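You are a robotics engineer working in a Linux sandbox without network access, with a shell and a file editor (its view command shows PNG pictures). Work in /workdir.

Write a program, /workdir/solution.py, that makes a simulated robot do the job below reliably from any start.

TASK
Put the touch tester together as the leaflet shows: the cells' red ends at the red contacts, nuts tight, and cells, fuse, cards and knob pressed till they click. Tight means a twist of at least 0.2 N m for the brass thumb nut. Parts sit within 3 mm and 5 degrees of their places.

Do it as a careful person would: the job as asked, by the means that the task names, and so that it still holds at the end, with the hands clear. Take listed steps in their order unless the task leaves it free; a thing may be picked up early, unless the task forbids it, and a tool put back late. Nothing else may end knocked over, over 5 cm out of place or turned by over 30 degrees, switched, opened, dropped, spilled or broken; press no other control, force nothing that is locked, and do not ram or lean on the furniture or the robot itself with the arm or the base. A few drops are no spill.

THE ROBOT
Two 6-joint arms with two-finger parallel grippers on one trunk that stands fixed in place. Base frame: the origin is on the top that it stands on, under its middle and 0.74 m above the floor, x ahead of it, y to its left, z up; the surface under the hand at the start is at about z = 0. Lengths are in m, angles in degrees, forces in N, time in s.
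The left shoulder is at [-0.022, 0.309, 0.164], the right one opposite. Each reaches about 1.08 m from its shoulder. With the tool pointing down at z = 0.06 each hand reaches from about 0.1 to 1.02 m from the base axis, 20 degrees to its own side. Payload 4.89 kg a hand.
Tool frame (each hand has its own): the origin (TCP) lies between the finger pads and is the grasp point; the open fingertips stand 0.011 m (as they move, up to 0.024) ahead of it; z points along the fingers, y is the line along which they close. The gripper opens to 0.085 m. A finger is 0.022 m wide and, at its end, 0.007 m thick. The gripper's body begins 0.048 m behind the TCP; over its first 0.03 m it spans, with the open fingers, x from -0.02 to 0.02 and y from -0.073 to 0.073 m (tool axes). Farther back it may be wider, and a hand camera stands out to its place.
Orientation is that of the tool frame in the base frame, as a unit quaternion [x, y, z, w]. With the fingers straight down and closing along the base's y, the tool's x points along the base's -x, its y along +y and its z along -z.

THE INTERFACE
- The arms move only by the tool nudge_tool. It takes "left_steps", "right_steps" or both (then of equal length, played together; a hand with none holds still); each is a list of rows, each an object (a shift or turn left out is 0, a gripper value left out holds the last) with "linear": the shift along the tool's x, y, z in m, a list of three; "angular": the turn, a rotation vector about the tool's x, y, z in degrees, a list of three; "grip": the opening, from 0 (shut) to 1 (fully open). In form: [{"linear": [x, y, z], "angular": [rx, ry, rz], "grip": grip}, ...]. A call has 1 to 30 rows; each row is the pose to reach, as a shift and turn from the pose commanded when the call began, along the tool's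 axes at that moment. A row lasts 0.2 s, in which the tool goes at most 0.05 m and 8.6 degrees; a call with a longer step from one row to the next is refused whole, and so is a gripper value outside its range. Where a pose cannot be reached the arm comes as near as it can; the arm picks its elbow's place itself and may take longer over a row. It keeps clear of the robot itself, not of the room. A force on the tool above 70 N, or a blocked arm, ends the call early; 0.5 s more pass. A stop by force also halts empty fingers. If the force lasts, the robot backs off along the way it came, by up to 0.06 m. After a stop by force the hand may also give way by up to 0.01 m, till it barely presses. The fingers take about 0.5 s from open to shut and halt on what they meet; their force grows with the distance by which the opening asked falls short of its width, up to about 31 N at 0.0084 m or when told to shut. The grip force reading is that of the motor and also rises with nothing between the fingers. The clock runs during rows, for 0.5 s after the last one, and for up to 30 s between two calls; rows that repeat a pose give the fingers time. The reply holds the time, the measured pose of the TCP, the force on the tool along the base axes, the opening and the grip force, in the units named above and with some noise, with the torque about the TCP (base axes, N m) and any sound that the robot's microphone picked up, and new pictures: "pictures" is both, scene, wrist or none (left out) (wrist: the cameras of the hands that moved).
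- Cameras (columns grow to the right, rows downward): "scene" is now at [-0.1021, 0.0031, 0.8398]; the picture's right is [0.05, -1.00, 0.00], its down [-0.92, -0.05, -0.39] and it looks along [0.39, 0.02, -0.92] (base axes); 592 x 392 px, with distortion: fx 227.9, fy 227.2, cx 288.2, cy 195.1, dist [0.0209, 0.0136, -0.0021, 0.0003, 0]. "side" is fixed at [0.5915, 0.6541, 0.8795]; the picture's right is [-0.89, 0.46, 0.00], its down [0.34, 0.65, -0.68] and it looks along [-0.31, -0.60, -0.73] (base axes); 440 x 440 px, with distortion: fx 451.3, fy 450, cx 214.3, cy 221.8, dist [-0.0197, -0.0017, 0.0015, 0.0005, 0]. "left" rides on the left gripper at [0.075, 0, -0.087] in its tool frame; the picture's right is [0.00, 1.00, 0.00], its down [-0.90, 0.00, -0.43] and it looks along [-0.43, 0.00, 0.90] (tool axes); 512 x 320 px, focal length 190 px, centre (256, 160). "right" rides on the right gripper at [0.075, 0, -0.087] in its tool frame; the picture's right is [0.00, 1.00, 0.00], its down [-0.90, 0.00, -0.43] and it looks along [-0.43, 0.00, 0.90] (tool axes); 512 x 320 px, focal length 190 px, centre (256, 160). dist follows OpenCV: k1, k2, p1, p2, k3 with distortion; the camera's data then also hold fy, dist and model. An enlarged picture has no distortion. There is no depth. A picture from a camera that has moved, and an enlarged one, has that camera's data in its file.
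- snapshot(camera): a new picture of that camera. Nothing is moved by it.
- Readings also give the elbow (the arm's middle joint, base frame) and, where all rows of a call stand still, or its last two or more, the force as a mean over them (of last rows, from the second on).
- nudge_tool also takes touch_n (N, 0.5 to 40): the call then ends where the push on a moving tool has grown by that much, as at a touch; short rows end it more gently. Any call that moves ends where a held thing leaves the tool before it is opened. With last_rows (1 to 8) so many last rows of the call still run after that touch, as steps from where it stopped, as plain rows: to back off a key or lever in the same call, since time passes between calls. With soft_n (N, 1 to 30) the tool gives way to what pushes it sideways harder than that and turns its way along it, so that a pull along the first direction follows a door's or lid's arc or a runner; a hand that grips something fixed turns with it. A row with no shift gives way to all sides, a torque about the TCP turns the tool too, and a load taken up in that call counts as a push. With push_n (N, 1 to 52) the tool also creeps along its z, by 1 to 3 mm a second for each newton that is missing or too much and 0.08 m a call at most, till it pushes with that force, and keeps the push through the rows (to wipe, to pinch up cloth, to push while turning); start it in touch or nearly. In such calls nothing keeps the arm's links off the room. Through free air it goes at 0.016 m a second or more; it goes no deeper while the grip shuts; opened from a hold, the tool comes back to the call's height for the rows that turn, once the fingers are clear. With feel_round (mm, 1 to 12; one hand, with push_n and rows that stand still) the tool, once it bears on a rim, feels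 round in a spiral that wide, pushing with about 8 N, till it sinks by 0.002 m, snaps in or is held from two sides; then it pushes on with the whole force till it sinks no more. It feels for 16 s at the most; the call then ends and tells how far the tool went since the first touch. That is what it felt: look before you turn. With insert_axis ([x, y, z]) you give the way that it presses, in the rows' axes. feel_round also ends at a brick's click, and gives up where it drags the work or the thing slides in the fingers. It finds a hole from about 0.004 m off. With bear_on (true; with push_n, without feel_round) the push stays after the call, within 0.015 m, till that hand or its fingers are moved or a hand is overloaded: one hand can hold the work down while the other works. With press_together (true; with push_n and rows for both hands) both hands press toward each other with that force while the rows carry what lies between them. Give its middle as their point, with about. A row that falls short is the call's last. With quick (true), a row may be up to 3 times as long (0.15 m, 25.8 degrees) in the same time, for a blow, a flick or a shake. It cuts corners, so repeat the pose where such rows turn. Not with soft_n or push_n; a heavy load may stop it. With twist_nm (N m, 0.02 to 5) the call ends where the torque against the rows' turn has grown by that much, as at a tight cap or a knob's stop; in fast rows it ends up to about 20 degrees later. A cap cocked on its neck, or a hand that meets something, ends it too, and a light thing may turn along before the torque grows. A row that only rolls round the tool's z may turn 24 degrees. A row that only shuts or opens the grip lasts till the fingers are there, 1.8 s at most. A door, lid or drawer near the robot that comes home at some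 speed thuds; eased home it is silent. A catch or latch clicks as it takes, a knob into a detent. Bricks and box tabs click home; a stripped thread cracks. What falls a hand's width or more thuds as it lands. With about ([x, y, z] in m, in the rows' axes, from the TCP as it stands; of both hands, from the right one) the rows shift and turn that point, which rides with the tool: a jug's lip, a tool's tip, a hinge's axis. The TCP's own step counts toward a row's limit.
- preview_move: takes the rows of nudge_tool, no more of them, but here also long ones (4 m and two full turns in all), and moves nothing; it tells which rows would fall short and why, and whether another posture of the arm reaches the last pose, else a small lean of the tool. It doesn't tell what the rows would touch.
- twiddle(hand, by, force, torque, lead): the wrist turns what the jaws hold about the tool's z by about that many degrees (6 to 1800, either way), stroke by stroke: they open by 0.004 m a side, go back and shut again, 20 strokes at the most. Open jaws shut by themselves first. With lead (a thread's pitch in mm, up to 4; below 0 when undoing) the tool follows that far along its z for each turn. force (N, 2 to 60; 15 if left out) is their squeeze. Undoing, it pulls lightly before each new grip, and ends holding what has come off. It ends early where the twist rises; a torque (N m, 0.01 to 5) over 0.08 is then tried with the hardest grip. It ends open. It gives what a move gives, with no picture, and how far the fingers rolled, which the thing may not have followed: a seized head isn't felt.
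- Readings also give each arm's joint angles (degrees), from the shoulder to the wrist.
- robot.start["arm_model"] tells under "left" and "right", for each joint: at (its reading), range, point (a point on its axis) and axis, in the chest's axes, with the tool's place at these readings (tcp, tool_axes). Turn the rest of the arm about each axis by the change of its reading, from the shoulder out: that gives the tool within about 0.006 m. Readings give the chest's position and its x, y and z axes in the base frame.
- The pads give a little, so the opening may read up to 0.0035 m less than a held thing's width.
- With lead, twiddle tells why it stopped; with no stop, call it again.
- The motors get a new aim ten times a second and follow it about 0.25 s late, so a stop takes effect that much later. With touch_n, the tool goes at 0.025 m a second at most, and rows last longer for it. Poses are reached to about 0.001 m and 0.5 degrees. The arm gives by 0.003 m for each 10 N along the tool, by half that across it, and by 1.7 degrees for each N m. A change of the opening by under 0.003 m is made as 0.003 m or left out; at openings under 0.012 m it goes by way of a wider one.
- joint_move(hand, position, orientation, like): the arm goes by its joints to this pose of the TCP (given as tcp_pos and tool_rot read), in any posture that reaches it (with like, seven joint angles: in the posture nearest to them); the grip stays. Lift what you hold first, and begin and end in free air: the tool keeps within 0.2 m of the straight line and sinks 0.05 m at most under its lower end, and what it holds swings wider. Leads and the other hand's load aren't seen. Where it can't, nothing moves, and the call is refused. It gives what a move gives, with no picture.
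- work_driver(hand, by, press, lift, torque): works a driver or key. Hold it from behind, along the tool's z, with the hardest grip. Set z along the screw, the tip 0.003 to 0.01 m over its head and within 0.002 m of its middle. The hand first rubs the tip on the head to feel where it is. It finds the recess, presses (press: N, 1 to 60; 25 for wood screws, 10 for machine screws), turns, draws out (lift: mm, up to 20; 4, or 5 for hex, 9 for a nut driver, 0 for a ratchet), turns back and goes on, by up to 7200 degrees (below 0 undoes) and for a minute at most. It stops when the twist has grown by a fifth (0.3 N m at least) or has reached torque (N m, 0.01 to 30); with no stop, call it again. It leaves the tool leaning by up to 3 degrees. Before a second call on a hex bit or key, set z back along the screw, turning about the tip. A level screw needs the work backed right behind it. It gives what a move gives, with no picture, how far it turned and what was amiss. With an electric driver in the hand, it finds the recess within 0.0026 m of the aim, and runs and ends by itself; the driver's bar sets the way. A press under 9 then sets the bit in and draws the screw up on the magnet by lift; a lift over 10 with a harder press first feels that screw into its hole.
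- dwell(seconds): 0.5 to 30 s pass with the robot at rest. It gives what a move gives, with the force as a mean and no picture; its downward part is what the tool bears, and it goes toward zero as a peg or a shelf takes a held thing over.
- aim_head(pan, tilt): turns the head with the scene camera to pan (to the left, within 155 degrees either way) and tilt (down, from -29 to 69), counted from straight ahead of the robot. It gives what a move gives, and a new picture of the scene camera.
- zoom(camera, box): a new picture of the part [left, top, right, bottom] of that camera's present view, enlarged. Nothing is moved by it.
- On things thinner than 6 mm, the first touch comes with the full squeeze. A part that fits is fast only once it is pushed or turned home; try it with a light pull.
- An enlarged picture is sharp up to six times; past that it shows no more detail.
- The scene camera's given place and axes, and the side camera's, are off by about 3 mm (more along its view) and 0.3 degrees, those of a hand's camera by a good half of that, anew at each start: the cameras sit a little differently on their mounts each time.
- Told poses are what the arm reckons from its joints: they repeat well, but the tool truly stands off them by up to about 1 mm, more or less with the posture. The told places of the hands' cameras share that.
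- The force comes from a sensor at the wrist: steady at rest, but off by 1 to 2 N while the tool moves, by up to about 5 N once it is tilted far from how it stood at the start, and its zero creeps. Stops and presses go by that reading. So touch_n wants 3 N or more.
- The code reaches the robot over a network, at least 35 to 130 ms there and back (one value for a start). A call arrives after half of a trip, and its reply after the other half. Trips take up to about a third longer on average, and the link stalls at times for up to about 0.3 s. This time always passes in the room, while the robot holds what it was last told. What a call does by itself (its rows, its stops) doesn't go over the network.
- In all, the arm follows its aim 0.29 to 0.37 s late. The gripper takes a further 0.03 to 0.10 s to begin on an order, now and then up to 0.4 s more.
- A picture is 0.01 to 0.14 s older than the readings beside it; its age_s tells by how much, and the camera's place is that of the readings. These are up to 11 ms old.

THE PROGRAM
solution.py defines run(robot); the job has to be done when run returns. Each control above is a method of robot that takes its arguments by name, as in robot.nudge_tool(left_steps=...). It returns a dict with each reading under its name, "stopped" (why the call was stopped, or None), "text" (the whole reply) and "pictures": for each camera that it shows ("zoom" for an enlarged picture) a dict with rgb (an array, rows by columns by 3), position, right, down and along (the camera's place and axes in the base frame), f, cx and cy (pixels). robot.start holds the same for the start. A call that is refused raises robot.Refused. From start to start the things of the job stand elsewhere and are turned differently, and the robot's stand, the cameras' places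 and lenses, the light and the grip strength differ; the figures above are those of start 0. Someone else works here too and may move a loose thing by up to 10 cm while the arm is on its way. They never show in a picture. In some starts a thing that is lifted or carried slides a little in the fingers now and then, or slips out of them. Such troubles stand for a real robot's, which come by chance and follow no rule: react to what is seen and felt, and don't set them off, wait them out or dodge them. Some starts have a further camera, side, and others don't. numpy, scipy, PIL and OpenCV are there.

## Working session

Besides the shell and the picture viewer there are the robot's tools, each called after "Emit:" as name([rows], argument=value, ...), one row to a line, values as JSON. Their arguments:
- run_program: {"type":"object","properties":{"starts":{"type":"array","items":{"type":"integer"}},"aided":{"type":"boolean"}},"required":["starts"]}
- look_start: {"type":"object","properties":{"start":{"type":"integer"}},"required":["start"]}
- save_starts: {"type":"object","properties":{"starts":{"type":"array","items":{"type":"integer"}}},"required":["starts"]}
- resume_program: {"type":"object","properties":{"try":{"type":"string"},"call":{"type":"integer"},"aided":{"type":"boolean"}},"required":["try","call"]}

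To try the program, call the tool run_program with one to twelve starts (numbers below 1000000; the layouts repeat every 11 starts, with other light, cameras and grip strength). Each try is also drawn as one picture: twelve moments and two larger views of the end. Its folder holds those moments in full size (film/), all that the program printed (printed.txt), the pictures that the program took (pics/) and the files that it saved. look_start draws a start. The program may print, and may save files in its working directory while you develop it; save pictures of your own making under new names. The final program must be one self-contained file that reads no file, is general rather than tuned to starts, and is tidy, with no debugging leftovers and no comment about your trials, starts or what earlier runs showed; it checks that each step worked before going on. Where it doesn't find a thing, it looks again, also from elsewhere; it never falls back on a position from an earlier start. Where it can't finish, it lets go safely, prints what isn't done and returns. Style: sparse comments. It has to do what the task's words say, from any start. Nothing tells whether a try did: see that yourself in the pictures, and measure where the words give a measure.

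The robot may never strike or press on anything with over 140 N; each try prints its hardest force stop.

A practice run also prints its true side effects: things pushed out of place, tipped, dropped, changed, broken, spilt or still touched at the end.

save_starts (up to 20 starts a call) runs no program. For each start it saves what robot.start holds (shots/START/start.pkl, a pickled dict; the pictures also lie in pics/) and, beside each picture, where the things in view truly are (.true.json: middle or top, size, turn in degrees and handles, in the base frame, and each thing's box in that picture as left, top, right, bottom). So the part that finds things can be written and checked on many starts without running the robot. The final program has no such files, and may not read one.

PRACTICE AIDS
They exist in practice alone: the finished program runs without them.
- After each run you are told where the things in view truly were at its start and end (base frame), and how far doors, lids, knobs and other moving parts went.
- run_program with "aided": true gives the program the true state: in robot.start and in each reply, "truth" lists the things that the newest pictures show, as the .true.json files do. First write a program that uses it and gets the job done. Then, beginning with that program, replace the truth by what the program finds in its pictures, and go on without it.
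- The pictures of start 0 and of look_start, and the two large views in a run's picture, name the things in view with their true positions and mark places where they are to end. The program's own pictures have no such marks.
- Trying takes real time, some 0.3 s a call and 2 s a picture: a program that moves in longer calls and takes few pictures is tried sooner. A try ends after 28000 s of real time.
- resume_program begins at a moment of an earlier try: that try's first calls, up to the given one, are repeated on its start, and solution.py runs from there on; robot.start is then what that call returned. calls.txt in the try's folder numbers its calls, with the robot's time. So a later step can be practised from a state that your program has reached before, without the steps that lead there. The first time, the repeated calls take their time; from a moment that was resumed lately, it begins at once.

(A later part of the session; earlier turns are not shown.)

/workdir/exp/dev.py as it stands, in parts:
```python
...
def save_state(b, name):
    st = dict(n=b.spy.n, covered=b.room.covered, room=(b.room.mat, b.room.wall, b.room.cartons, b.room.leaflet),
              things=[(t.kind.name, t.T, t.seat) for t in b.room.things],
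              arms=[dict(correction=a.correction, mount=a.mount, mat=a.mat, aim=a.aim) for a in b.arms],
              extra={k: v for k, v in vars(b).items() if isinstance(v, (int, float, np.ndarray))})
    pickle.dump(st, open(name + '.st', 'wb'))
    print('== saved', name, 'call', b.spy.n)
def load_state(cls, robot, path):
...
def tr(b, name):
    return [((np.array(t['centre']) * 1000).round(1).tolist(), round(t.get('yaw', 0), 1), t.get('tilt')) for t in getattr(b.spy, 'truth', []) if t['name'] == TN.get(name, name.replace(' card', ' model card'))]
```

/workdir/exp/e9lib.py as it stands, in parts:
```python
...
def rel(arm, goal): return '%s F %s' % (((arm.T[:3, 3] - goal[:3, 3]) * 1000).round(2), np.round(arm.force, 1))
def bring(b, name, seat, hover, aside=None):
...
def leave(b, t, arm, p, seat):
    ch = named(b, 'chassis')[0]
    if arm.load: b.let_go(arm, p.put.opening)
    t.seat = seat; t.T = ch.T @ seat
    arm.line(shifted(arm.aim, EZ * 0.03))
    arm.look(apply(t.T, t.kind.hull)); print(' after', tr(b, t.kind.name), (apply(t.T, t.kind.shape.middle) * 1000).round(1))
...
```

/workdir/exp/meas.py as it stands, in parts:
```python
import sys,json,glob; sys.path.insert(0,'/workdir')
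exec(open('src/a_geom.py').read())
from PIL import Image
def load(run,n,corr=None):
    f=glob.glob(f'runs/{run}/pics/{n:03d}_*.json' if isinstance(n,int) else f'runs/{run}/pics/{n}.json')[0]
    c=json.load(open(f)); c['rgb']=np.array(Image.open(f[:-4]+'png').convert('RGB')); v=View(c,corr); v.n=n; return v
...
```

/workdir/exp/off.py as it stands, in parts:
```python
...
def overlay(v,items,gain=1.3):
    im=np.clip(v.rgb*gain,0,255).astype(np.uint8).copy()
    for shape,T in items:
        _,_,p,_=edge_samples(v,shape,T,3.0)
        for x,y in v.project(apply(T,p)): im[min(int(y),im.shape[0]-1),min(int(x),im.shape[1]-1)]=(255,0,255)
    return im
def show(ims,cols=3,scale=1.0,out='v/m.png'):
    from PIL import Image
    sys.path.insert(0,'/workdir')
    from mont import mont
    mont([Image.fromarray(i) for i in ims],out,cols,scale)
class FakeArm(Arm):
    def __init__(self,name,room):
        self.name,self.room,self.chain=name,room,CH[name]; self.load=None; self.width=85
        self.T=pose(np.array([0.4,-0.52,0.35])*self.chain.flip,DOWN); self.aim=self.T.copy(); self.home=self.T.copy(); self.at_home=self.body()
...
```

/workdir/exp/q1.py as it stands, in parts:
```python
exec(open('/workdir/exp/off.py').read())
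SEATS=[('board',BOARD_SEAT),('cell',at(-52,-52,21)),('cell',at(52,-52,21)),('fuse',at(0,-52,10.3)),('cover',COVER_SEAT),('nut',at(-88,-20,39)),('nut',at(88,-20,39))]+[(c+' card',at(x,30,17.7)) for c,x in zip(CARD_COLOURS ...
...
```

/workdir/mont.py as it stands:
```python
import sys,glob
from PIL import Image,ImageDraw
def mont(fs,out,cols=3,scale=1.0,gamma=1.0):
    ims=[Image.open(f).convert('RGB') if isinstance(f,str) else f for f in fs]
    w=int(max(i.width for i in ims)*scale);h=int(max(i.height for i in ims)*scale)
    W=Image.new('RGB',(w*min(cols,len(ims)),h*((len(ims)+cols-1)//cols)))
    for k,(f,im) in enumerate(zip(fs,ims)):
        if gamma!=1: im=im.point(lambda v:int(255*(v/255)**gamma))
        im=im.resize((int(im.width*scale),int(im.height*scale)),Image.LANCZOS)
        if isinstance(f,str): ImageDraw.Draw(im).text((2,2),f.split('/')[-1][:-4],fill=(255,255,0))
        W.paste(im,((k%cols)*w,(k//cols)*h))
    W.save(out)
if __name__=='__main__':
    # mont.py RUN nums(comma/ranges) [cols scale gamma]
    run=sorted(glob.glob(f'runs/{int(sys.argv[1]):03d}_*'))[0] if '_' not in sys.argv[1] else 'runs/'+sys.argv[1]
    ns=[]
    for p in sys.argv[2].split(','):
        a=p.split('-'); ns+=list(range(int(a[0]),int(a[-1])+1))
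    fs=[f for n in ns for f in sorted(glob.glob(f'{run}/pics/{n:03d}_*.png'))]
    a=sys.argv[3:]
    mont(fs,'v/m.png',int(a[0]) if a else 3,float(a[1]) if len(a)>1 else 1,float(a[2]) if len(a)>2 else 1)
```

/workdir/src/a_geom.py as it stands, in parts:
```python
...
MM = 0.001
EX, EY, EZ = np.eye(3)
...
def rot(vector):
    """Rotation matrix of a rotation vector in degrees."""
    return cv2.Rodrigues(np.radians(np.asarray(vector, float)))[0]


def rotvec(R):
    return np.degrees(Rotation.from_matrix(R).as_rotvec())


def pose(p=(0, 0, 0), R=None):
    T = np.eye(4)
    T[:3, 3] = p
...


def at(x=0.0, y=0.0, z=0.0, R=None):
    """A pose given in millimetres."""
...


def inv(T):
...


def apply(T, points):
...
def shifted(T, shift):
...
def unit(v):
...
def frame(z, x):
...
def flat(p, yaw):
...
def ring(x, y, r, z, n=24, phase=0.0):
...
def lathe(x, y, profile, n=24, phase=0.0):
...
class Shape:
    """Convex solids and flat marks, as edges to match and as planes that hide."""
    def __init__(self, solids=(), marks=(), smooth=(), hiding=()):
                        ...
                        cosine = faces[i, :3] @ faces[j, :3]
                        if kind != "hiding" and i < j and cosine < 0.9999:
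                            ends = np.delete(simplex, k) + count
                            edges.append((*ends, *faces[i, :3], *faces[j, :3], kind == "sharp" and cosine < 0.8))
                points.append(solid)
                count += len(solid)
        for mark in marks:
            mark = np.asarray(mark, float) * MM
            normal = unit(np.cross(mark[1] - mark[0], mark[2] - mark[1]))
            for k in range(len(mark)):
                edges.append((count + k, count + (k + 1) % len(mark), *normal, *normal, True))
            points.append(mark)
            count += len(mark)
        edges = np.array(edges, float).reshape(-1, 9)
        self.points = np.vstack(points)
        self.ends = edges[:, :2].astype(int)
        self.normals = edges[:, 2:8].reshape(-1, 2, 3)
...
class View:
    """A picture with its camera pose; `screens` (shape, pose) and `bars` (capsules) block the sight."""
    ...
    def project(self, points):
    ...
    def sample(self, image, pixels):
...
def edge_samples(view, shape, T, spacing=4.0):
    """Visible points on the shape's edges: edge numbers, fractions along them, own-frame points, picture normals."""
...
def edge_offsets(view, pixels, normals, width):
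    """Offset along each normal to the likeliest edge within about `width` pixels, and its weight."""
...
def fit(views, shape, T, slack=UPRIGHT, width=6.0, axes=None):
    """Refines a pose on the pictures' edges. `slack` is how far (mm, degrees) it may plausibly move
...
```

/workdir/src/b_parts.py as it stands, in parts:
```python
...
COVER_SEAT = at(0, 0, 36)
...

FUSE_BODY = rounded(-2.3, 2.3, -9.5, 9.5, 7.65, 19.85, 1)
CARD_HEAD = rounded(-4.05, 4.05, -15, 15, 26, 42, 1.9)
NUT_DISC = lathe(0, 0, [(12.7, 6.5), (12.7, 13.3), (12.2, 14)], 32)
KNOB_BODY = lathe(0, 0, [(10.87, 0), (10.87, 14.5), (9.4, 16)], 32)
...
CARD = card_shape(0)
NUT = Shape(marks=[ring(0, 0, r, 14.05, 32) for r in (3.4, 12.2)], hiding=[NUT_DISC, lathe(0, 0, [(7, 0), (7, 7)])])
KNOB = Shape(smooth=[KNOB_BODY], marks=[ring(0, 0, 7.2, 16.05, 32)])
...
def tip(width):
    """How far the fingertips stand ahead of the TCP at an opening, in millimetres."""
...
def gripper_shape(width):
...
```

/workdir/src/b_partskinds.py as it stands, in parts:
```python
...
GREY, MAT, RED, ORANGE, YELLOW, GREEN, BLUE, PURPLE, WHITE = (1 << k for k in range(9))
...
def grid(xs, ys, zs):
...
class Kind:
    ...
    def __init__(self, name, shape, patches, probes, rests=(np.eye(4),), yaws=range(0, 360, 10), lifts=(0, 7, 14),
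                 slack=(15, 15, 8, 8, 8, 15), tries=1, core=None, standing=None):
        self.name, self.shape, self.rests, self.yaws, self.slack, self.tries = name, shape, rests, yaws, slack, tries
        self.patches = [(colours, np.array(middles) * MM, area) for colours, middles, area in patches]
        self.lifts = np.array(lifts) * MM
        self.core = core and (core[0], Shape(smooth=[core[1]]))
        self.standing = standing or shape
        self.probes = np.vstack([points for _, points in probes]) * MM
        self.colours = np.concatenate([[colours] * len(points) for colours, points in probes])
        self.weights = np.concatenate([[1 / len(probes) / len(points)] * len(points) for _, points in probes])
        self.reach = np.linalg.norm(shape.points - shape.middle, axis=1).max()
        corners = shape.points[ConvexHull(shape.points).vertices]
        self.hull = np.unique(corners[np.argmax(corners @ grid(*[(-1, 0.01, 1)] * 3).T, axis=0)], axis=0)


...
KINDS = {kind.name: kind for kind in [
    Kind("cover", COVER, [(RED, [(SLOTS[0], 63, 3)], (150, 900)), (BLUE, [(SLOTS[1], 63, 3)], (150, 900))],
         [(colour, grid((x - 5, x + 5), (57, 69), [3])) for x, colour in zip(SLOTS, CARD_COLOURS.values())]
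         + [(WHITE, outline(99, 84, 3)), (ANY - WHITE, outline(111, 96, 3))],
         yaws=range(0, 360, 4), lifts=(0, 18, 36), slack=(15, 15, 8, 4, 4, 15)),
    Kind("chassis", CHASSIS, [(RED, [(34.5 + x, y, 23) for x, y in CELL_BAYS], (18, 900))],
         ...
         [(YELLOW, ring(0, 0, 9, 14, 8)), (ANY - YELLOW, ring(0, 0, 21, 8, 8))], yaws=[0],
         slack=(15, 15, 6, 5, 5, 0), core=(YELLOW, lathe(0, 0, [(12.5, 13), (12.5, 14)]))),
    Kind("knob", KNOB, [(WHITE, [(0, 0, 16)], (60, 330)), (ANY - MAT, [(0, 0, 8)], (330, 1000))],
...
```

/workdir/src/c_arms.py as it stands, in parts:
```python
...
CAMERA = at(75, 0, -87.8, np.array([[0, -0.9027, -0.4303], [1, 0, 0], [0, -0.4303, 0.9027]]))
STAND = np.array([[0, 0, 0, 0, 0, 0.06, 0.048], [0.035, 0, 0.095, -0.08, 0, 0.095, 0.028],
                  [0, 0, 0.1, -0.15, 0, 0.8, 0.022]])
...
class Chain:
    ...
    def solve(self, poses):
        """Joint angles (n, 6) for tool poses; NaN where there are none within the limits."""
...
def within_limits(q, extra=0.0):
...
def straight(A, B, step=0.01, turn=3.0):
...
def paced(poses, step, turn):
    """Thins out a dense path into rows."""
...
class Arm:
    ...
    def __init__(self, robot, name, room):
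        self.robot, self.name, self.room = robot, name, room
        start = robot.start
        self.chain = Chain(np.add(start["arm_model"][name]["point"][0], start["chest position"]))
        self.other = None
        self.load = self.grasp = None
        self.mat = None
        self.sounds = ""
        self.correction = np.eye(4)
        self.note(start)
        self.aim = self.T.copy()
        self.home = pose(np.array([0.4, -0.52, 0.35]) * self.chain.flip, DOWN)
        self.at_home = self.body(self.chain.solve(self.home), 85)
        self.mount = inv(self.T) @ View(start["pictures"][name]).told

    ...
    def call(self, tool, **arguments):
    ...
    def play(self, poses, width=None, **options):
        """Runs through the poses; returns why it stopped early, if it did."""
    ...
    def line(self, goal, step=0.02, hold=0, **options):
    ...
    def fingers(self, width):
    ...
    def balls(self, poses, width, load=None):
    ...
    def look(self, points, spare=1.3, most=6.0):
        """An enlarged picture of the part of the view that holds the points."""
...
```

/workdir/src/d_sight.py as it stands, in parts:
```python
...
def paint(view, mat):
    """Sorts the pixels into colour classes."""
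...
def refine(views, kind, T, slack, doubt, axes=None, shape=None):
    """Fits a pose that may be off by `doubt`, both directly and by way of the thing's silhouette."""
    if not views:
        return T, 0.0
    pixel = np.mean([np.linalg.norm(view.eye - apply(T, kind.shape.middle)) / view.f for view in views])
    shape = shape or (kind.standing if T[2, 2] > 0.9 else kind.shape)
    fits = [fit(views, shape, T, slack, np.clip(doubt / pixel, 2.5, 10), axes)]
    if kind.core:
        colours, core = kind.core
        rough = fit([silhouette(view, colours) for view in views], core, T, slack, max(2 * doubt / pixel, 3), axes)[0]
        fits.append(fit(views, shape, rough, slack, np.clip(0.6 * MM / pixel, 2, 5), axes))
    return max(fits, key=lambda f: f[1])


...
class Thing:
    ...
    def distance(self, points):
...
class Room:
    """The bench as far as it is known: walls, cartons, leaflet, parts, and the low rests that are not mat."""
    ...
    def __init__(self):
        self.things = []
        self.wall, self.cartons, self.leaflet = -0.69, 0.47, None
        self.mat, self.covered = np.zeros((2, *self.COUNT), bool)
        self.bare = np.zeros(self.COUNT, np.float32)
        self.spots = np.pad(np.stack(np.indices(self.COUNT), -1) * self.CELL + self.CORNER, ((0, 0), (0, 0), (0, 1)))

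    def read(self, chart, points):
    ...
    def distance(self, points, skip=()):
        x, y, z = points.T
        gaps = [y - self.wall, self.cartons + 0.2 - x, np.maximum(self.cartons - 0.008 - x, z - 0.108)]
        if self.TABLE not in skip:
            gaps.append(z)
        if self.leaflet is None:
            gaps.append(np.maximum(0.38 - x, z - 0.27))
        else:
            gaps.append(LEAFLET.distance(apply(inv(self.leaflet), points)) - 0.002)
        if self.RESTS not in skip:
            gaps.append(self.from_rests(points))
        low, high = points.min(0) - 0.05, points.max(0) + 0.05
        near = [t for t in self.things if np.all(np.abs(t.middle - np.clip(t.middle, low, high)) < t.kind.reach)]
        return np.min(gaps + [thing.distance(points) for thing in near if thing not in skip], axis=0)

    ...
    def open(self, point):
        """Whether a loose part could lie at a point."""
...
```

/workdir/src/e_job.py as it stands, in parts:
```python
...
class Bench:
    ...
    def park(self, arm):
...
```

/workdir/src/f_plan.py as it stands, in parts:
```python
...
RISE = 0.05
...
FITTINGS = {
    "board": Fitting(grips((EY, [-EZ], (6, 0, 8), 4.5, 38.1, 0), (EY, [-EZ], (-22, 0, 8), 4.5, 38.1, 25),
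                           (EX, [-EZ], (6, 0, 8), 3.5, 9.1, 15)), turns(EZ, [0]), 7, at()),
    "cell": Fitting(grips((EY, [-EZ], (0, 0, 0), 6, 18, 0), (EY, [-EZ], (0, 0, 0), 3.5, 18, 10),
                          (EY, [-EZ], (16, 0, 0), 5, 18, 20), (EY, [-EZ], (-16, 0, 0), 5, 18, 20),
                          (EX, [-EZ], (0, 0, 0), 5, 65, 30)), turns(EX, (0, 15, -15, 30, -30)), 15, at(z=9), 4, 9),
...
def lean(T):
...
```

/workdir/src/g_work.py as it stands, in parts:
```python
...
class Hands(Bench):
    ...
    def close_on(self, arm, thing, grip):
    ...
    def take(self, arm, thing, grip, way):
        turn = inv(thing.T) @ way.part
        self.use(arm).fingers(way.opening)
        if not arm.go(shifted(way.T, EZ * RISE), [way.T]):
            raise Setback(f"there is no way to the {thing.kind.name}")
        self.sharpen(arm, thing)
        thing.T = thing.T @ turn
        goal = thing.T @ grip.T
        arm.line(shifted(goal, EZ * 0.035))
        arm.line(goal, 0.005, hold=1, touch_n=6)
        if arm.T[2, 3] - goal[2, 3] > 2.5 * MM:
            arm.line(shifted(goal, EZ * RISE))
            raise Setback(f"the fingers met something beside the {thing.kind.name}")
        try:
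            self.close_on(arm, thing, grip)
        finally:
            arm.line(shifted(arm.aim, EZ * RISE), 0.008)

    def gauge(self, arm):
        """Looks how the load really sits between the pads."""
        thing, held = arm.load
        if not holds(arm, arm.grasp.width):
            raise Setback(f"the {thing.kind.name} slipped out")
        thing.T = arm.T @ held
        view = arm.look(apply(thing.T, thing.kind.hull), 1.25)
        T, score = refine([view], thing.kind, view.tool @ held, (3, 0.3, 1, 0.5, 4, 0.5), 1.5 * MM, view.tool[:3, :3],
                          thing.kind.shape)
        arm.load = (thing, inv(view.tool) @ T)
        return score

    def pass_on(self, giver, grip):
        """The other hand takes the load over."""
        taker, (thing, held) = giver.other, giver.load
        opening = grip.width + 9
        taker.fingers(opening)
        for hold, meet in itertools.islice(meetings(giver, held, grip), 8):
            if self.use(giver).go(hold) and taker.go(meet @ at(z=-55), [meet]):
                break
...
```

View /workdir/start0/pics/000_side.png

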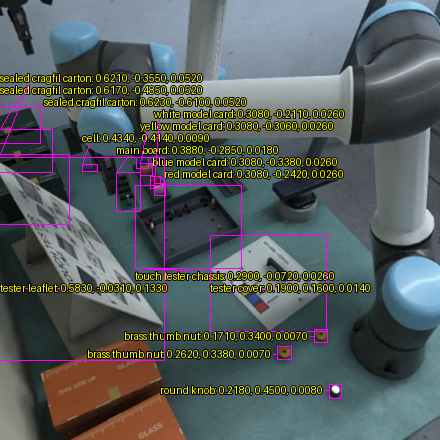

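```bash
cd /workdir && python - <<'E'
import re
def sub(f,a,b,n=1):
    s=open(f).read(); assert s.count(a)>=1,(f,a); open(f,'w').write(s.replace(a,b,n))
sub('src/b_partskinds.py',"""        self.hull = np.unique(corners[np.argmax(corners @ grid(*[(-1, 0.01, 1)] * 3).T, axis=0)], axis=0)
""","""        corners = np.unique(corners[np.argmax(corners @ grid(*[(-1, 0.01, 1)] * 3).T, axis=0)], axis=0)
        sides = [np.linspace(a, b, 6)[1:-1] for a, b in shape.points[shape.ends]
                 if np.linalg.norm(a - b) > 0.12 and a[2] == 0]
        self.hull = np.vstack([corners, *sides])
""")
sub('src/d_sight.py',"""        self.things = []
""","""        self.things, self.feet = [], []
""")
sub('src/d_sight.py',"""        if self.TABLE not in skip:
""","""        gaps += [np.maximum(np.hypot(x - a, y - b) - COLLAR, np.abs(z - 0.057) - 0.022) for a, b, _ in self.feet]
        if self.TABLE not in skip:
""")
sub('src/c_arms.py',"""        self.other = None
""","""        room.feet.append(self.chain.base)
        self.other = None
""")
sub('src/c_arms.py',"""STAND = np""","""COLLAR = 0.1
STAND = np""")
sub('src/g_work.py',"""        try:
            self.close_on(arm, thing, grip)
        finally:
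            arm.line(shifted(arm.aim, EZ * RISE), 0.008)
""","""        try:
            self.close_on(arm, thing, grip)
        finally:
            self.lift(arm)

    def lift(self, arm):
        \"\"\"Goes straight up, or first a little aside where the load would catch on something.\"\"\"
        start, options = arm.aim.copy(), [EZ * 0]
        if arm.load:
            options += [rot(EZ * a) @ EX * r for r in (0.008, 0.016, 0.028, 0.045) for a in range(0, 360, 30)]
        paths = [[shifted(start, EZ * z + k * aside) for z, k in ((0.012, 0), (0.018, 1), (RISE, 1), (0.09, 1))]
                 for aside in options]

        def room(path):
            poses = np.vstack([straight(a, b, 0.008) for a, b in zip(path, path[1:])])
            if arm.load is None or not within_limits(arm.chain.solve(poses)).all():
                return -1.0
            points = arm.balls(poses, arm.width, arm.load)[0][:, -len(arm.load[0].kind.hull):]
            return min(0.005, self.room.distance(points.reshape(-1, 3), (Room.RESTS, Room.TABLE)).min())

        path = paths[0] if room(paths[0]) > 0.002 else max(paths, key=room)
        arm.play([T for a, b in zip([start] + path, path[:3]) for T in straight(a, b, 0.008)[1:]])
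""")
sub('exp/off.py',"self.load=None; self.width=85","self.load=None; self.width=85; room.feet.append(self.chain.base)")
E
cat > exp/e12.py <<'E'
def run(robot):
    b = load_state(Hands, robot, '/workdir/runs/018_start12/s3.st')
    L, R = b.arms; b.park(L); L.fingers(0)
    base = L.chain.base * (1, 1, 0)
    import re
    for bearing in (-50, 0, 50):
        d = rot(EZ * bearing) @ EX; out = []
        for z in (0.01, 0.03, 0.045, 0.06, 0.08, 0.11):
            Rm = frame(unit(-d * 0.8 - EZ * 0.6), EZ)
            P = lambda r: pose(base + d * r + EZ * z - Rm[:, 2] * tip(0) * MM, Rm)
            far = shifted(P(0.22), EZ * 0.1); rs = np.arange(0.15, 0.05, -0.006)
            rows = paced(straight(L.aim, far), 0.1, 20) + [P(0.2)] + [P(r) for r in rs]
            n0 = len(rows) - len(rs)
            txt = robot.preview_move(left_steps=L.rows(rows))['text']
            m = re.search(r'\(row (\d+): ([^;]*)', txt)
            out.append((z, round(rs[int(m[1]) - 1 - n0], 3) if int(m[1]) > n0 else 'early', m[2][-14:]) if m else (z, 'free'))
        print(bearing, out)
    t, arm, p, goal = bring(b, 'cover', COVER_SEAT, 0.034, (0, 100, 0)); leave(b, t, arm, p, COVER_SEAT); b.spy.echo = False; save_state(b, 's4')
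    seat = at(-88, -20, 39)
    t, arm, p, goal = bring(b, 'nut', seat, 0.03)
    print('== call', b.spy.n)
    for k in range(3):
        r = arm.call('twiddle', hand=arm.name, by=1800, torque=0.26, lead=1.0); print(' twiddle', rel(arm, goal), arm.width, rotvec(arm.T[:3, :3] @ goal[:3, :3].T).round(1), tr(b, 'nut'))
        arm.aim = arm.T.copy(); arm.look(apply(goal @ arm.load[1], t.kind.hull)); print(tr(b, 'nut'), tr(b, 'chassis'))
    leave(b, t, arm, p, seat)
E
./build.sh exp/dev.py exp/e9lib.py exp/e12.py && python -c "
exec(open('exp/off.py').read())
print({k:len(v.hull) for k,v in KINDS.items()})"
```

```text
1809 solution.py
{'cover': 25, 'chassis': 41, 'board': 20, 'red card': 11, 'blue card': 11, 'yellow card': 11, 'white card': 11, 'cell': 16, 'nut': 25, 'knob': 21, 'fuse': 11}
```

Emit:
resume_program(try="018_start12", call=226, aided=true)

```text
start 12: the program ran to its end; ended at 428 s after 97 calls; force stops 0; side effects: none; picture: runs/023_start12/film.png
truly, at the start (base frame, m): touch tester chassis middle [0.218, 0.006, 0.026], turned -18.0 degrees; main board middle [0.04, -0.215, 0.028], turned -3.0 degrees; tester cover middle [0.219, 0.249, 0.014], turned -88.0 degrees; cell middle [0.288, -0.458, 0.009], turned -126.0 degrees; cell middle [0.345, -0.406, 0.009], turned 40.0 degrees; fuse middle [0.362, -0.248, 0.003], turned 127.0 degrees; brass thumb nut middle [0.289, 0.418, 0.007], turned -91.0 degrees; brass thumb nut middle [0.24, 0.515, 0.007], turned -4.0 degrees; round knob middle [0.349, 0.426, 0.008], turned -157.0 degrees; red model card middle [0.247, -0.183, 0.026], turned -87.0 degrees; blue model card middle [0.252, -0.279, 0.026], turned -87.0 degrees; yellow model card middle [0.25, -0.247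, 0.026], turned -87.0 degrees; white model card middle [0.246, -0.152, 0.026], turned -87.0 degrees; tester leaflet middle [0.514, 0.011, 0.133], turned -104.0 degrees; sealed cragfil carton middle [0.567, -0.435, 0.052], turned -93.0 degrees; sealed cragfil carton middle [0.573, -0.56, 0.052], turned -88.0 degrees
truly, at the end (base frame, m): touch tester chassis middle [0.218, 0.006, 0.026], turned -18.0 degrees; main board middle [0.227, 0.034, 0.034], turned -18.0 degrees; tester cover middle [0.218, 0.005, 0.05], turned -18.0 degrees; cell middle [0.251, -0.06, 0.021], turned -18.0 degrees; cell middle [0.152, -0.028, 0.021], turned -18.0 degrees; brass thumb nut middle [0.289, 0.418, 0.007], turned -91.0 degrees; brass thumb nut middle [0.097, 0.071, 0.007], turned -109.0 degrees; round knob middle [0.349, 0.426, 0.008], turned -157.0 degrees; red model card middle [0.247, -0.183, 0.026], turned -87.0 degrees; blue model card middle [0.252, -0.279, 0.026], turned -87.0 degrees; yellow model card middle [0.25, -0.247, 0.026], turned -87.0 degrees; white model card middle [0.246, -0.152, 0.026], turned -87.0 degrees; ribbed board rest middle [0.087, -0.229, 0.007], turned -85.0 degrees; slotted card holder middle [0.249, -0.215, 0.009], turned -87.0 degrees; sealed cragfil carton middle [0.573, -0.56, 0.052], turned -88.0 degrees; sealed cragfil carton middle [0.567, -0.435, 0.052], turned -93.0 degrees
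at64(0.084), "e robot's body")]
50 [(0.01, np.float64(0.084), "e robot's body"), (0.03, np.float64(0.102), "e robot's body"), (0.045, np.float64(0.102), "e robot's body"), (0.06, np.float64(0.102), "e robot's body"), (0.08, np.float64(0.096), "e robot's body"), (0.11, np.float64(0.084), "e robot's body")]
cover inspect True [218.7 249.6   0. ] [  0.   -0.  -88.4] [([219.0, 249.0, 14.0], -88.0, 0)]
 plan left 39 lean 20.0 20.0 w 11.6 False False
 width 12.0 held-nominal [0.5 0.  0. ] [0.  0.2 0. ] F [-0.2 -0.9 -3. ]
 gauge 0.96 [-0.5  0.  -0.6] [-0.   0.2 -0.1] at [249.2 100.1  84.6] [([249.0, 101.0, 84.0], -18.0, 0)]
 unit 0.76 [ 0.3 -1.1  0.1] [ 0.  -0.  -0.1]
 over [ 0.33 -0.8  19.59] F [ 0.7 -0.5 -3.3] [-0.12 -0.03  0.31]
 touch True [ 0.33 -0.7  -0.01] F [ 0.  -0.4 -2.8]
 after [([218.0, 5.0, 50.0], -18.0, 0)] [218.    5.1  50.5]
== saved s4 call 272
nut inspect True [240.8 516.    0. ] [0.  0.  0.2] [([289.0, 418.0, 7.0], -91.0, 0), ([240.0, 515.0, 7.0], -4.0, 0)]
 plan left 35 lean 20.0 20.0 w 25.4 False False
 width 24.7 held-nominal [-0.2  0.  -0. ] [ 0.  -0.1  0. ] F [-0.7 -1.  -2.1]
 gauge 0.51 [-0.  -0.  -0.1] [ 0.  -1.5  0. ] at [129.   13.1  76.3] [([289.0, 418.0, 7.0], -91.0, 0), ([129.0, 13.0, 73.0], -103.0, 3)]
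 unit 0.98 [-0.5 -0.3 -0. ] [-0.  -0.   0.2]
 over [ 0.3  -0.34 15.65] F [-0.7 -0.6 -0.9] [-0.17 -0.07  0.05]
 touch True [ 0.3  -0.44 14.55] F [-0.6  0.6 -0.7]
== call 296
  [297] twiddle | fingers rolled: 150.0 / strokes: 2 / stopped: the grip shut on nothing
 twiddle [ 0.5   0.36 11.45] F [-0.3 -0.1 -0.2] 0.0 [ 5.8 -9.2 27.9] [([289.0, 418.0, 7.0], -91.0, 0), ([97.0, 71.0, 7.0], -109.0, 0)]
[([289.0, 418.0, 7.0], -91.0, 0), ([97.0, 71.0, 7.0], -109.0, 0)] [([218.0, 6.0, 26.0], -18.0, 0)]
  [299] twiddle | fingers rolled: 0.0 / strokes: 0 / stopped: the jaws are shut, and hold nothing
 twiddle [ 0.5   0.36 11.45] F [-0.3 -0.1 -0.2] 0.0 [ 5.8 -9.2 27.9] [([289.0, 418.0, 7.0], -91.0, 0), ([97.0, 71.0, 7.0], -109.0, 0)]
[([289.0, 418.0, 7.0], -91.0, 0), ([97.0, 71.0, 7.0], -109.0, 0)] [([218.0, 6.0, 26.0], -18.0, 0)]
  [301] twiddle | fingers rolled: 0.0 / strokes: 0 / stopped: the jaws are shut, and hold nothing
 twiddle [ 0.5   0.36 11.45] F [-0.3 -0.1 -0.2] 0.0 [ 5.8 -9.2 27.9] [([289.0, 418.0, 7.0], -91.0, 0), ([97.0, 71.0, 7.0], -109.0, 0)]
[([289.0, 418.0, 7.0], -91.0, 0), ([97.0, 71.0, 7.0], -109.0, 0)] [([218.0, 6.0, 26.0], -18.0, 0)]
 after [([289.0, 418.0, 7.0], -91.0, 0), ([97.0, 71.0, 7.0], -109.0, 0)] [127.6  13.1  46.4]
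```

```bash
cd /workdir && head -c 1300 runs/023_start12/printed.txt | sed 's/np.float64//g; s/"e robot.s body"//g'; ls runs/023_start12/pics | tr '\n' ' '
```

```text
-50 [(0.01, (0.09), ), (0.03, (0.108), ), (0.045, (0.108), ), (0.06, (0.108), ), (0.08, (0.096), ), (0.11, (0.078), )]
0 [(0.01, (0.09), ), (0.03, (0.108), ), (0.045, (0.108), ), (0.06, (0.108), ), (0.08, (0.09), ), (0.11, (0.084), )]
50 [(0.01, (0.084), ), (0.03, (0.102), ), (0.045, (0.102), ), (0.06, (0.102), ), (0.08, (0.096), ), (0.11, (0.084), )]
cover inspect True [218.7 249.6   0. ] [  0.   -0.  -88.4] [([219.0, 249.0, 14.0], -88.0, 0)]
 plan left 39 lean 20.0 20.0 w 11.6 False False
 width 12.0 held-nominal [0.5 0.  0. ] [0.  0.2 0. ] F [-0.2 -0.9 -3. ]
 gauge 0.96 [-0.5  0.  -0.6] [-0.   0.2 -0.1] at [249.2 100.1  84.6] [([249.0, 101.0, 84.0], -18.0, 0)]
 unit 0.76 [ 0.3 -1.1  0.1] [ 0.  -0.  -0.1]
 over [ 0.33 -0.8  19.59] F [ 0.7 -0.5 -3.3] [-0.12 -0.03  0.31]
 touch True [ 0.33 -0.7  -0.01] F [ 0.  -0.4 -2.8]261_zoom.json 261_zoom.png 287_zoom.json 287_zoom.png 291_zoom.json 291_zoom.png 296_zoom.json 296_zoom.png 297_zoom.json 297_zoom.png 298_zoom.json 298_zoom.png 299_zoom.json 299_zoom.png 306_zoom.json 306_zoom.png 307_zoom.json 307_zoom.png 308_zoom.json 308_zoom.png 309_zoom.json 309_zoom.png 310_zoom.json 310_zoom.png 311_zoom.json 311_zoom.png 312_zoom.json 312_zoom.png 313_zoom.json 313_zoom.png 318_zoom.json 318_zoom.png 319_zoom.json 319_zoom.png 320_zoom.json 320_zoom.png 321_zoom.json 321_zoom.png 324_zoom.json 324_zoom.png 325_zoom.json 325_zoom.png 326_zoom.json 326_zoom.png 327_zoom.json 327_zoom.png 332_zoom.json 332_zoom.png 335_zoom.json 335_zoom.png 340_zoom.json 340_zoom.png 348_zoom.json 348_zoom.png 349_zoom.json 349_zoom.png 352_zoom.json 352_zoom.png 355_zoom.json 355_zoom.png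 357_zoom.json 357_zoom.png 359_zoom.json 359_zoom.png 362_zoom.json 362_zoom.png 
```

```bash
cd /workdir && python mont.py 23 321,332,335,340,348,349,352,355 2 1.3 0.8
```

```text
(no output)
```

View /workdir/v/m.png

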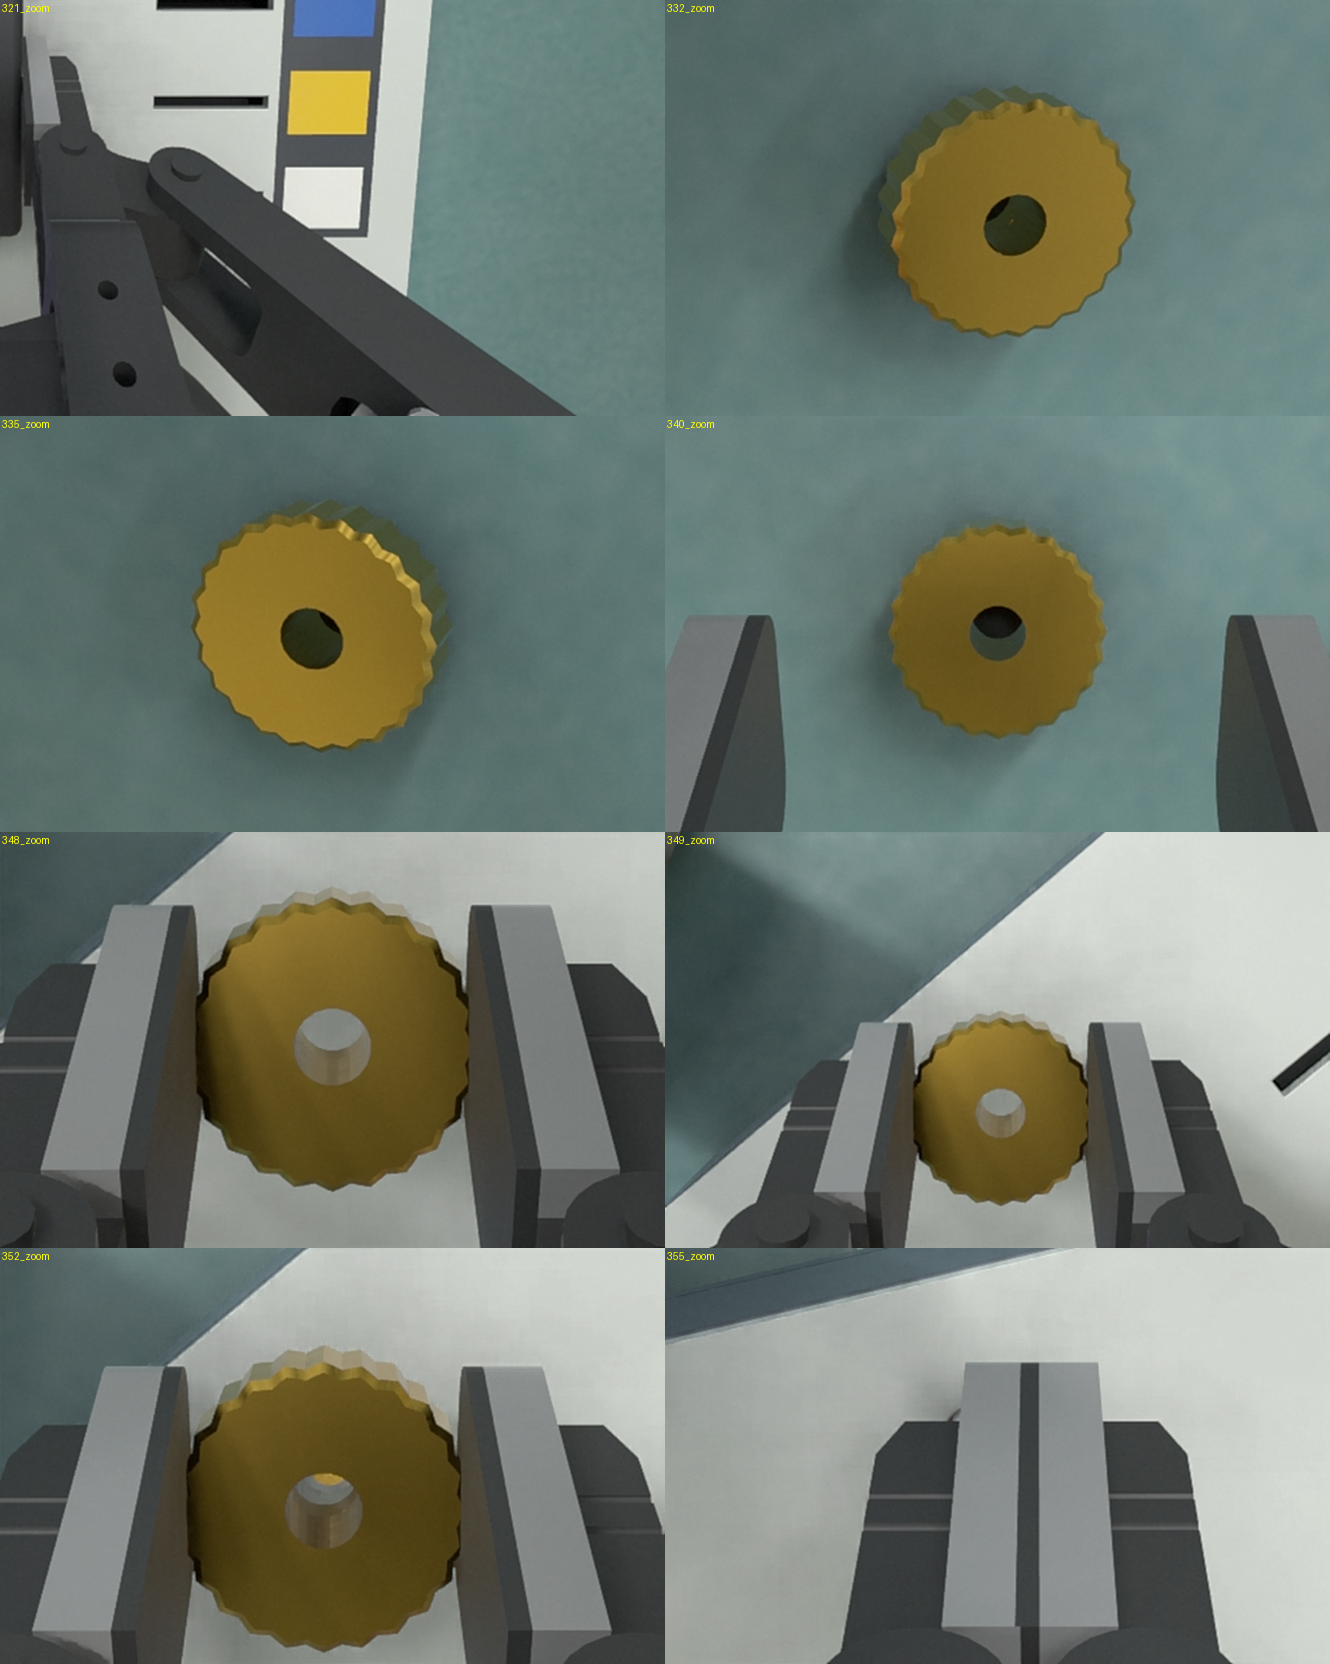

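```bash
cd /workdir && cat > exp/n1.py <<'E'
exec(open('/workdir/exp/off.py').read())
from PIL import Image
from scipy.optimize import minimize
def pic(run,n,corr):
    f=glob.glob(f'/workdir/runs/{run}/pics/{n:03d}_*.png')[0]; j=json.load(open(f[:-4]+'.json')); j['rgb']=np.array(Image.open(f).convert('RGB')); return View(j,corr)
if __name__=='__main__':
    st=pickle.load(open('runs/023_start12/s4.st','rb')); corr=st['arms'][0]['correction']
    vs=[pic('023_start12',n,corr) for n in (332,335,340)]
    T,s=fit(vs,Shape(marks=[ring(0,0,3.4,14,32)]),at(240.8,516,0),(5,5,5,0,0,0),5); print(T[:3,3]*1000,s)
    ims=[]
    for v in vs:
        T1,s=fit([v],Shape(marks=[ring(0,0,3.4,14,32)]),T,(5,5,0,0,0,0),5)
        a=np.radians(np.arange(0,360,0.3)); r=np.arange(14,11,-0.025)
        P=np.stack([r[:,None]*np.cos(a),r[:,None]*np.sin(a),14+0*r[:,None]*a],-1)*MM
        ims.append(v.sample(v.rgb,v.project(apply(T1,P))))
        r=np.arange(4,2.8,-0.025); P=np.stack([r[:,None]*np.cos(a),r[:,None]*np.sin(a),14+0*r[:,None]*a],-1)*MM
        ims.append(v.sample(v.rgb,v.project(apply(T1,P))))
    im=np.clip(np.vstack(ims)*1.5,0,255).astype(np.uint8)
    for k in range(3):
        for y in (40,80,144): im[k*168+y,::6]=(255,0,0)
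    Image.fromarray(im).save('v/m.png')
E
python exp/n1.py
```

```text
[2.41079192e+02 5.15739609e+02 4.40883687e-02] 0.5972962379455566
```

View /workdir/v/m.png

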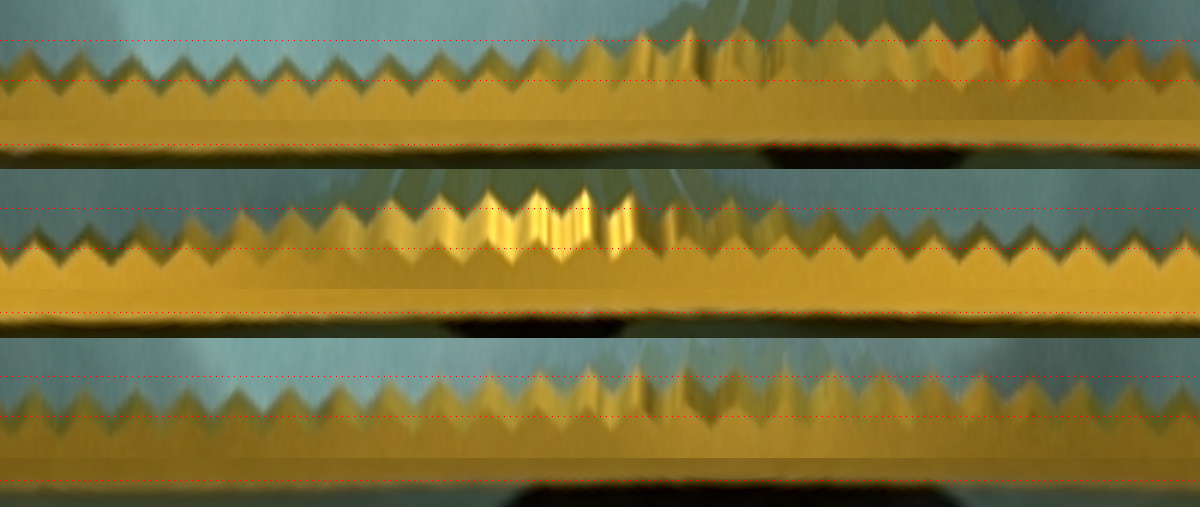

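```bash
cd /workdir && cat > exp/sub.py <<'E'
def sub(f,a,b,n=1):
    f='/workdir/src/'+f; s=open(f).read(); assert s.count(a)>=1,(f,a); open(f,'w').write(s.replace(a,b,n))
def between(f,a,b,new):
    f='/workdir/src/'+f; s=open(f).read(); i=s.index(a); j=s.index(b,i) if b else len(s); open(f,'w').write(s[:i]+new+s[j:])
E
python - <<'E'
exec(open('exp/sub.py').read())
sub('b_parts.py',"""FUSE_BODY = """,'''def knurl(r, z):
    return ring(0, 0, 1, z, 48) * np.array([(r, r, 1), (r - 0.63, r - 0.63, 1)] * 24)


FUSE_BODY = ''')
sub('b_parts.py',"NUT_DISC = lathe(0, 0, [(12.7, 6.5), (12.7, 13.3), (12.2, 14)], 32)","NUT_DISC = lathe(0, 0, [(12.35, 6), (12.35, 13.2), (11.6, 14)], 24, 7.5)")
sub('b_parts.py',"NUT = Shape(marks=[ring(0, 0, r, 14.05, 32) for r in (3.4, 12.2)], hiding=[NUT_DISC, lathe(0, 0, [(7, 0), (7, 7)])])",
"""NUT = Shape(marks=[ring(0, 0, 3.25, 14, 32), knurl(12.22, 14), knurl(13, 13.2), knurl(13, 6)],
            hiding=[NUT_DISC, lathe(0, 0, [(7, 0), (7, 7)])])""")
sub('b_partskinds.py',"tries=1, core=None, standing=None):","tries=1, core=None, standing=None, phases=(0,)):")
sub('b_partskinds.py',"        self.standing = standing or shape\n","        self.standing, self.phases = standing or shape, phases\n")
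sub('b_partskinds.py',"slack=(15, 15, 6, 5, 5, 0), core=(YELLOW, lathe(0, 0, [(12.5, 13), (12.5, 14)])))","slack=(15, 15, 6, 5, 5, 5), core=(YELLOW, lathe(0, 0, [(12.5, 13), (12.5, 14)])), phases=(0, 5, -5))")
sub('d_sight.py',"""        fits.append(fit(views, shape, rough, slack, np.clip(0.6 * MM / pixel, 2, 5), axes))
""","""        fits += [fit(views, shape, rough @ flat(EZ * 0, a), slack, np.clip(0.6 * MM / pixel, 2, 5), axes) for a in kind.phases]
""")
E
cat > exp/n2.py <<'E'
exec(open('/workdir/exp/n1.py').read().split("if __name__")[0])
st=pickle.load(open('runs/023_start12/s4.st','rb')); A=st['arms'][0]; corr=A['correction']; K=KINDS['nut']
vs=[pic('023_start12',n,corr) for n in (332,335,340)]
for v in vs: paint(v,A['mat'])
T,s=refine(vs,K,at(240.8,516,0),K.slack,1.5*MM); print(T[:3,3]*1000,rotvec(T[:3,:3]),s)
ims=[overlay(vs[0],[(NUT,T)])]
for v in vs:
    U,s=refine([v],K,T,(5,5,5,5,5,5),1.5*MM); print(' single',(U[:3,3]-T[:3,3])*1000,rotvec(U[:3,:3]),s)
for n in (348,349,352):
    v=pic('023_start12',n,corr); paint(v,A['mat']); tool=v.told@inv(A['mount']); v.screens=[(gripper_shape(24.7),tool)]
    g=[g for g in FITTINGS['nut'].grips if abs(lean(g.T)-20)<1 and g.T[2,0]>0][0]
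    T0=tool@inv(g.T); U,s=refine([v],K,T0,(5,0.3,5,0.5,8,5),1.5*MM,tool[:3,:3]); print(n,apply(U,NUT.middle)*1000,(apply(U,NUT.middle)-apply(T0,NUT.middle))*1000,rotvec(U[:3,:3]@T0[:3,:3].T),s)
    ims.append(overlay(v,[(NUT,U)]))
show(ims,2,1.2)
E
python exp/n2.py
```

```text
[241.68609861 515.90731948   0.73723932] [ 1.48926649 -2.59133379 -4.21372632] 0.7011750340461731
 single [-0.72745965 -1.26044779  2.01873339] [-0.45833088 -0.04734321 -1.84427911] 0.9798569679260254
 single [-1.73221784  0.02718342  1.3371284 ] [ 0.39446774 -0.045734   -2.90631159] 0.9846640229225159
 single [-0.37402564 -0.34810012  1.27711107] [ 0.66957971 -2.02572312  1.08947531] 0.9262099862098694
348 [128.14060707  14.2187203   78.44989969] [ 0.13561058 -0.19524931  2.19178648] [-2.07895571 -1.26305368 -0.01788916] 0.931486964225769
349 [128.06213995  14.32857172  78.59772294] [ 0.07126445 -0.08797104  2.34202546] [-1.52964314 -0.91610031 -0.03915316] 0.9334568977355957
352 [126.79810961  13.69463851  62.75483142] [ 0.13267129 -0.21006154  2.02534711] [0.20688292 0.08995396 0.08028303] 0.8617783784866333
```

```bash
cd /workdir && cat >> exp/n2.py <<'E'
def resid(v,U):
    i,_,p,nrm=edge_samples(v,NUT,U,2.0); px=v.project(apply(U,p)); o,s=edge_offsets(v,px,nrm,1.2)
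    out=np.sign(((px-v.project(apply(U,p*(0,0,1))))*nrm).sum(1)); sc=v.f/np.linalg.norm(v.eye-U[:3,3])*MM
    return [(int(m.sum()),round(float(np.median((o*out)[m])/sc),3)) for m in (i<32,(i>=32)&(i<80),(i>=80)&(i<128),i>=128) if m.any()]
for v in vs:
    U,s=refine([v],K,at(241.08,515.74,0,rot(EZ*-2.5)),(5,5,0,0,0,5),1.5*MM); print(U[:3,3]*1000,round(s,2),resid(v,U))
for n in (348,349,352):
    v=pic('023_start12',n,corr); print(v.f, v.eye*1000, (v.told@inv(A['mount']))[:3,3]*1000)
E
python exp/n2.py | tail -6; cat runs/023_start12/calls.txt | sed -n '338,353p' | cut -c1-150; ls runs/023_start12
```

```text
[2.41123616e+02 5.15859769e+02 6.86176962e-07] 0.98 [(74, 0.051)]
[2.40738312e+02 5.15527673e+02 9.30461806e-07] 0.98 [(74, 0.041)]
[2.41112937e+02 5.15623497e+02 1.61795131e-07] 0.92 [(65, 0.044)]
1141.3 [111.63295341  43.08187927 206.68473929] [131.12030951   9.51703879  98.48248661]
731.2 [111.63306142  43.08190613 206.68466854] [131.10924174   9.5195576   98.47963071]
1141.3 [111.04646965  39.68423826 191.84950894] [129.99179306   8.56922732  82.82192589]
calls.txt
film
film.png
pics
printed.txt
s4.st
solution.py
```

View /workdir/v/m.png

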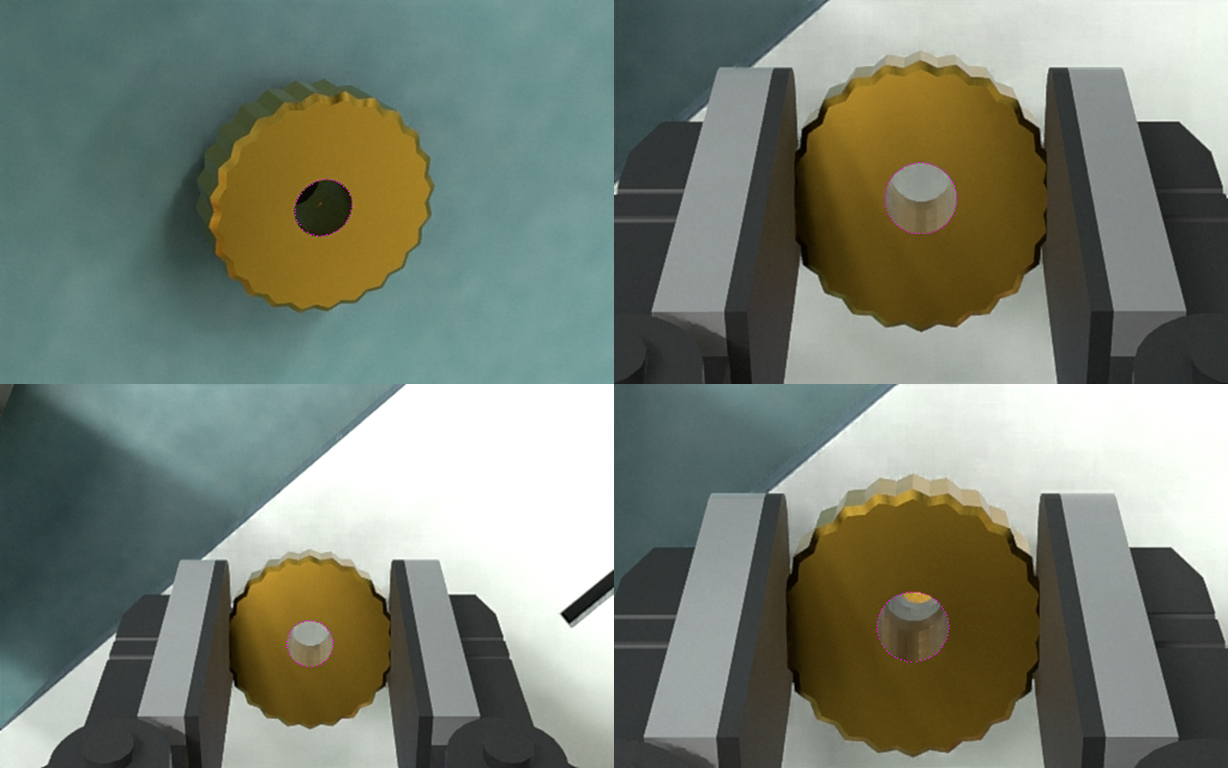

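```bash
cd /workdir && python - <<'E'
exec(open('exp/sub.py').read())
sub('a_geom.py',"normal = unit(np.cross(mark[1] - mark[0], mark[2] - mark[1]))","normal = unit(np.cross(mark, np.roll(mark, -1, axis=0)).sum(0))")
sub('b_parts.py',"ring(0, 0, 3.25, 14, 32)","ring(0, 0, 3.3, 14, 32)")
E
python exp/n2.py
```

```text
[ 2.41028941e+02  5.15375937e+02 -1.38034996e-01] [-1.18761941 -0.01310434 -4.26523946] 0.447761207818985
 single [ 0.0170749  -0.03510532  1.36581688] [-0.00586283  0.05427595 -4.37640604] 0.6759087443351746
 single [-0.80925372  0.41321301  1.24535993] [ 0.3193492   0.33498783 -4.45982419] 0.6901290416717529
 single [-0.13744022  0.04193076  0.76893235] [-0.54025193  0.36335929 -4.43649877] 0.5546403527259827
348 [128.71798412  13.20927684  73.98219119] [ 0.71298764 -1.20469278 -2.27592202] [-1.5350273  -0.96980335  0.11346412] 0.8036226034164429
349 [128.72040107  13.16567114  73.72269088] [ 0.72952557 -1.25087161 -2.5330066 ] [-1.56618301 -0.99892534  0.12037029] 0.7378982901573181
352 [127.17555717  13.06993403  59.06688043] [ 0.51011886 -0.83476602 -1.66260388] [1.80203849 1.06559135 0.07349617] 0.8038346767425537
[2.41118846e+02 5.15849911e+02 4.14327134e-06] 0.6 [(74, 0.002), (291, 0.134), (306, 0.099), (150, 0.322)]
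[2.40682097e+02 5.15542969e+02 4.17986625e-06] 0.71 [(76, -0.0), (290, 0.103), (306, 0.059), (155, 0.351)]
[2.41061748e+02 5.15614812e+02 1.94913139e-06] 0.53 [(66, 0.012), (261, 0.25), (273, 0.021), (133, 0.149)]
1141.3 [111.63295341  43.08187927 206.68473929] [131.12030951   9.51703879  98.48248661]
731.2 [111.63306142  43.08190613 206.68466854] [131.10924174   9.5195576   98.47963071]
1141.3 [111.04646965  39.68423826 191.84950894] [129.99179306   8.56922732  82.82192589]
```

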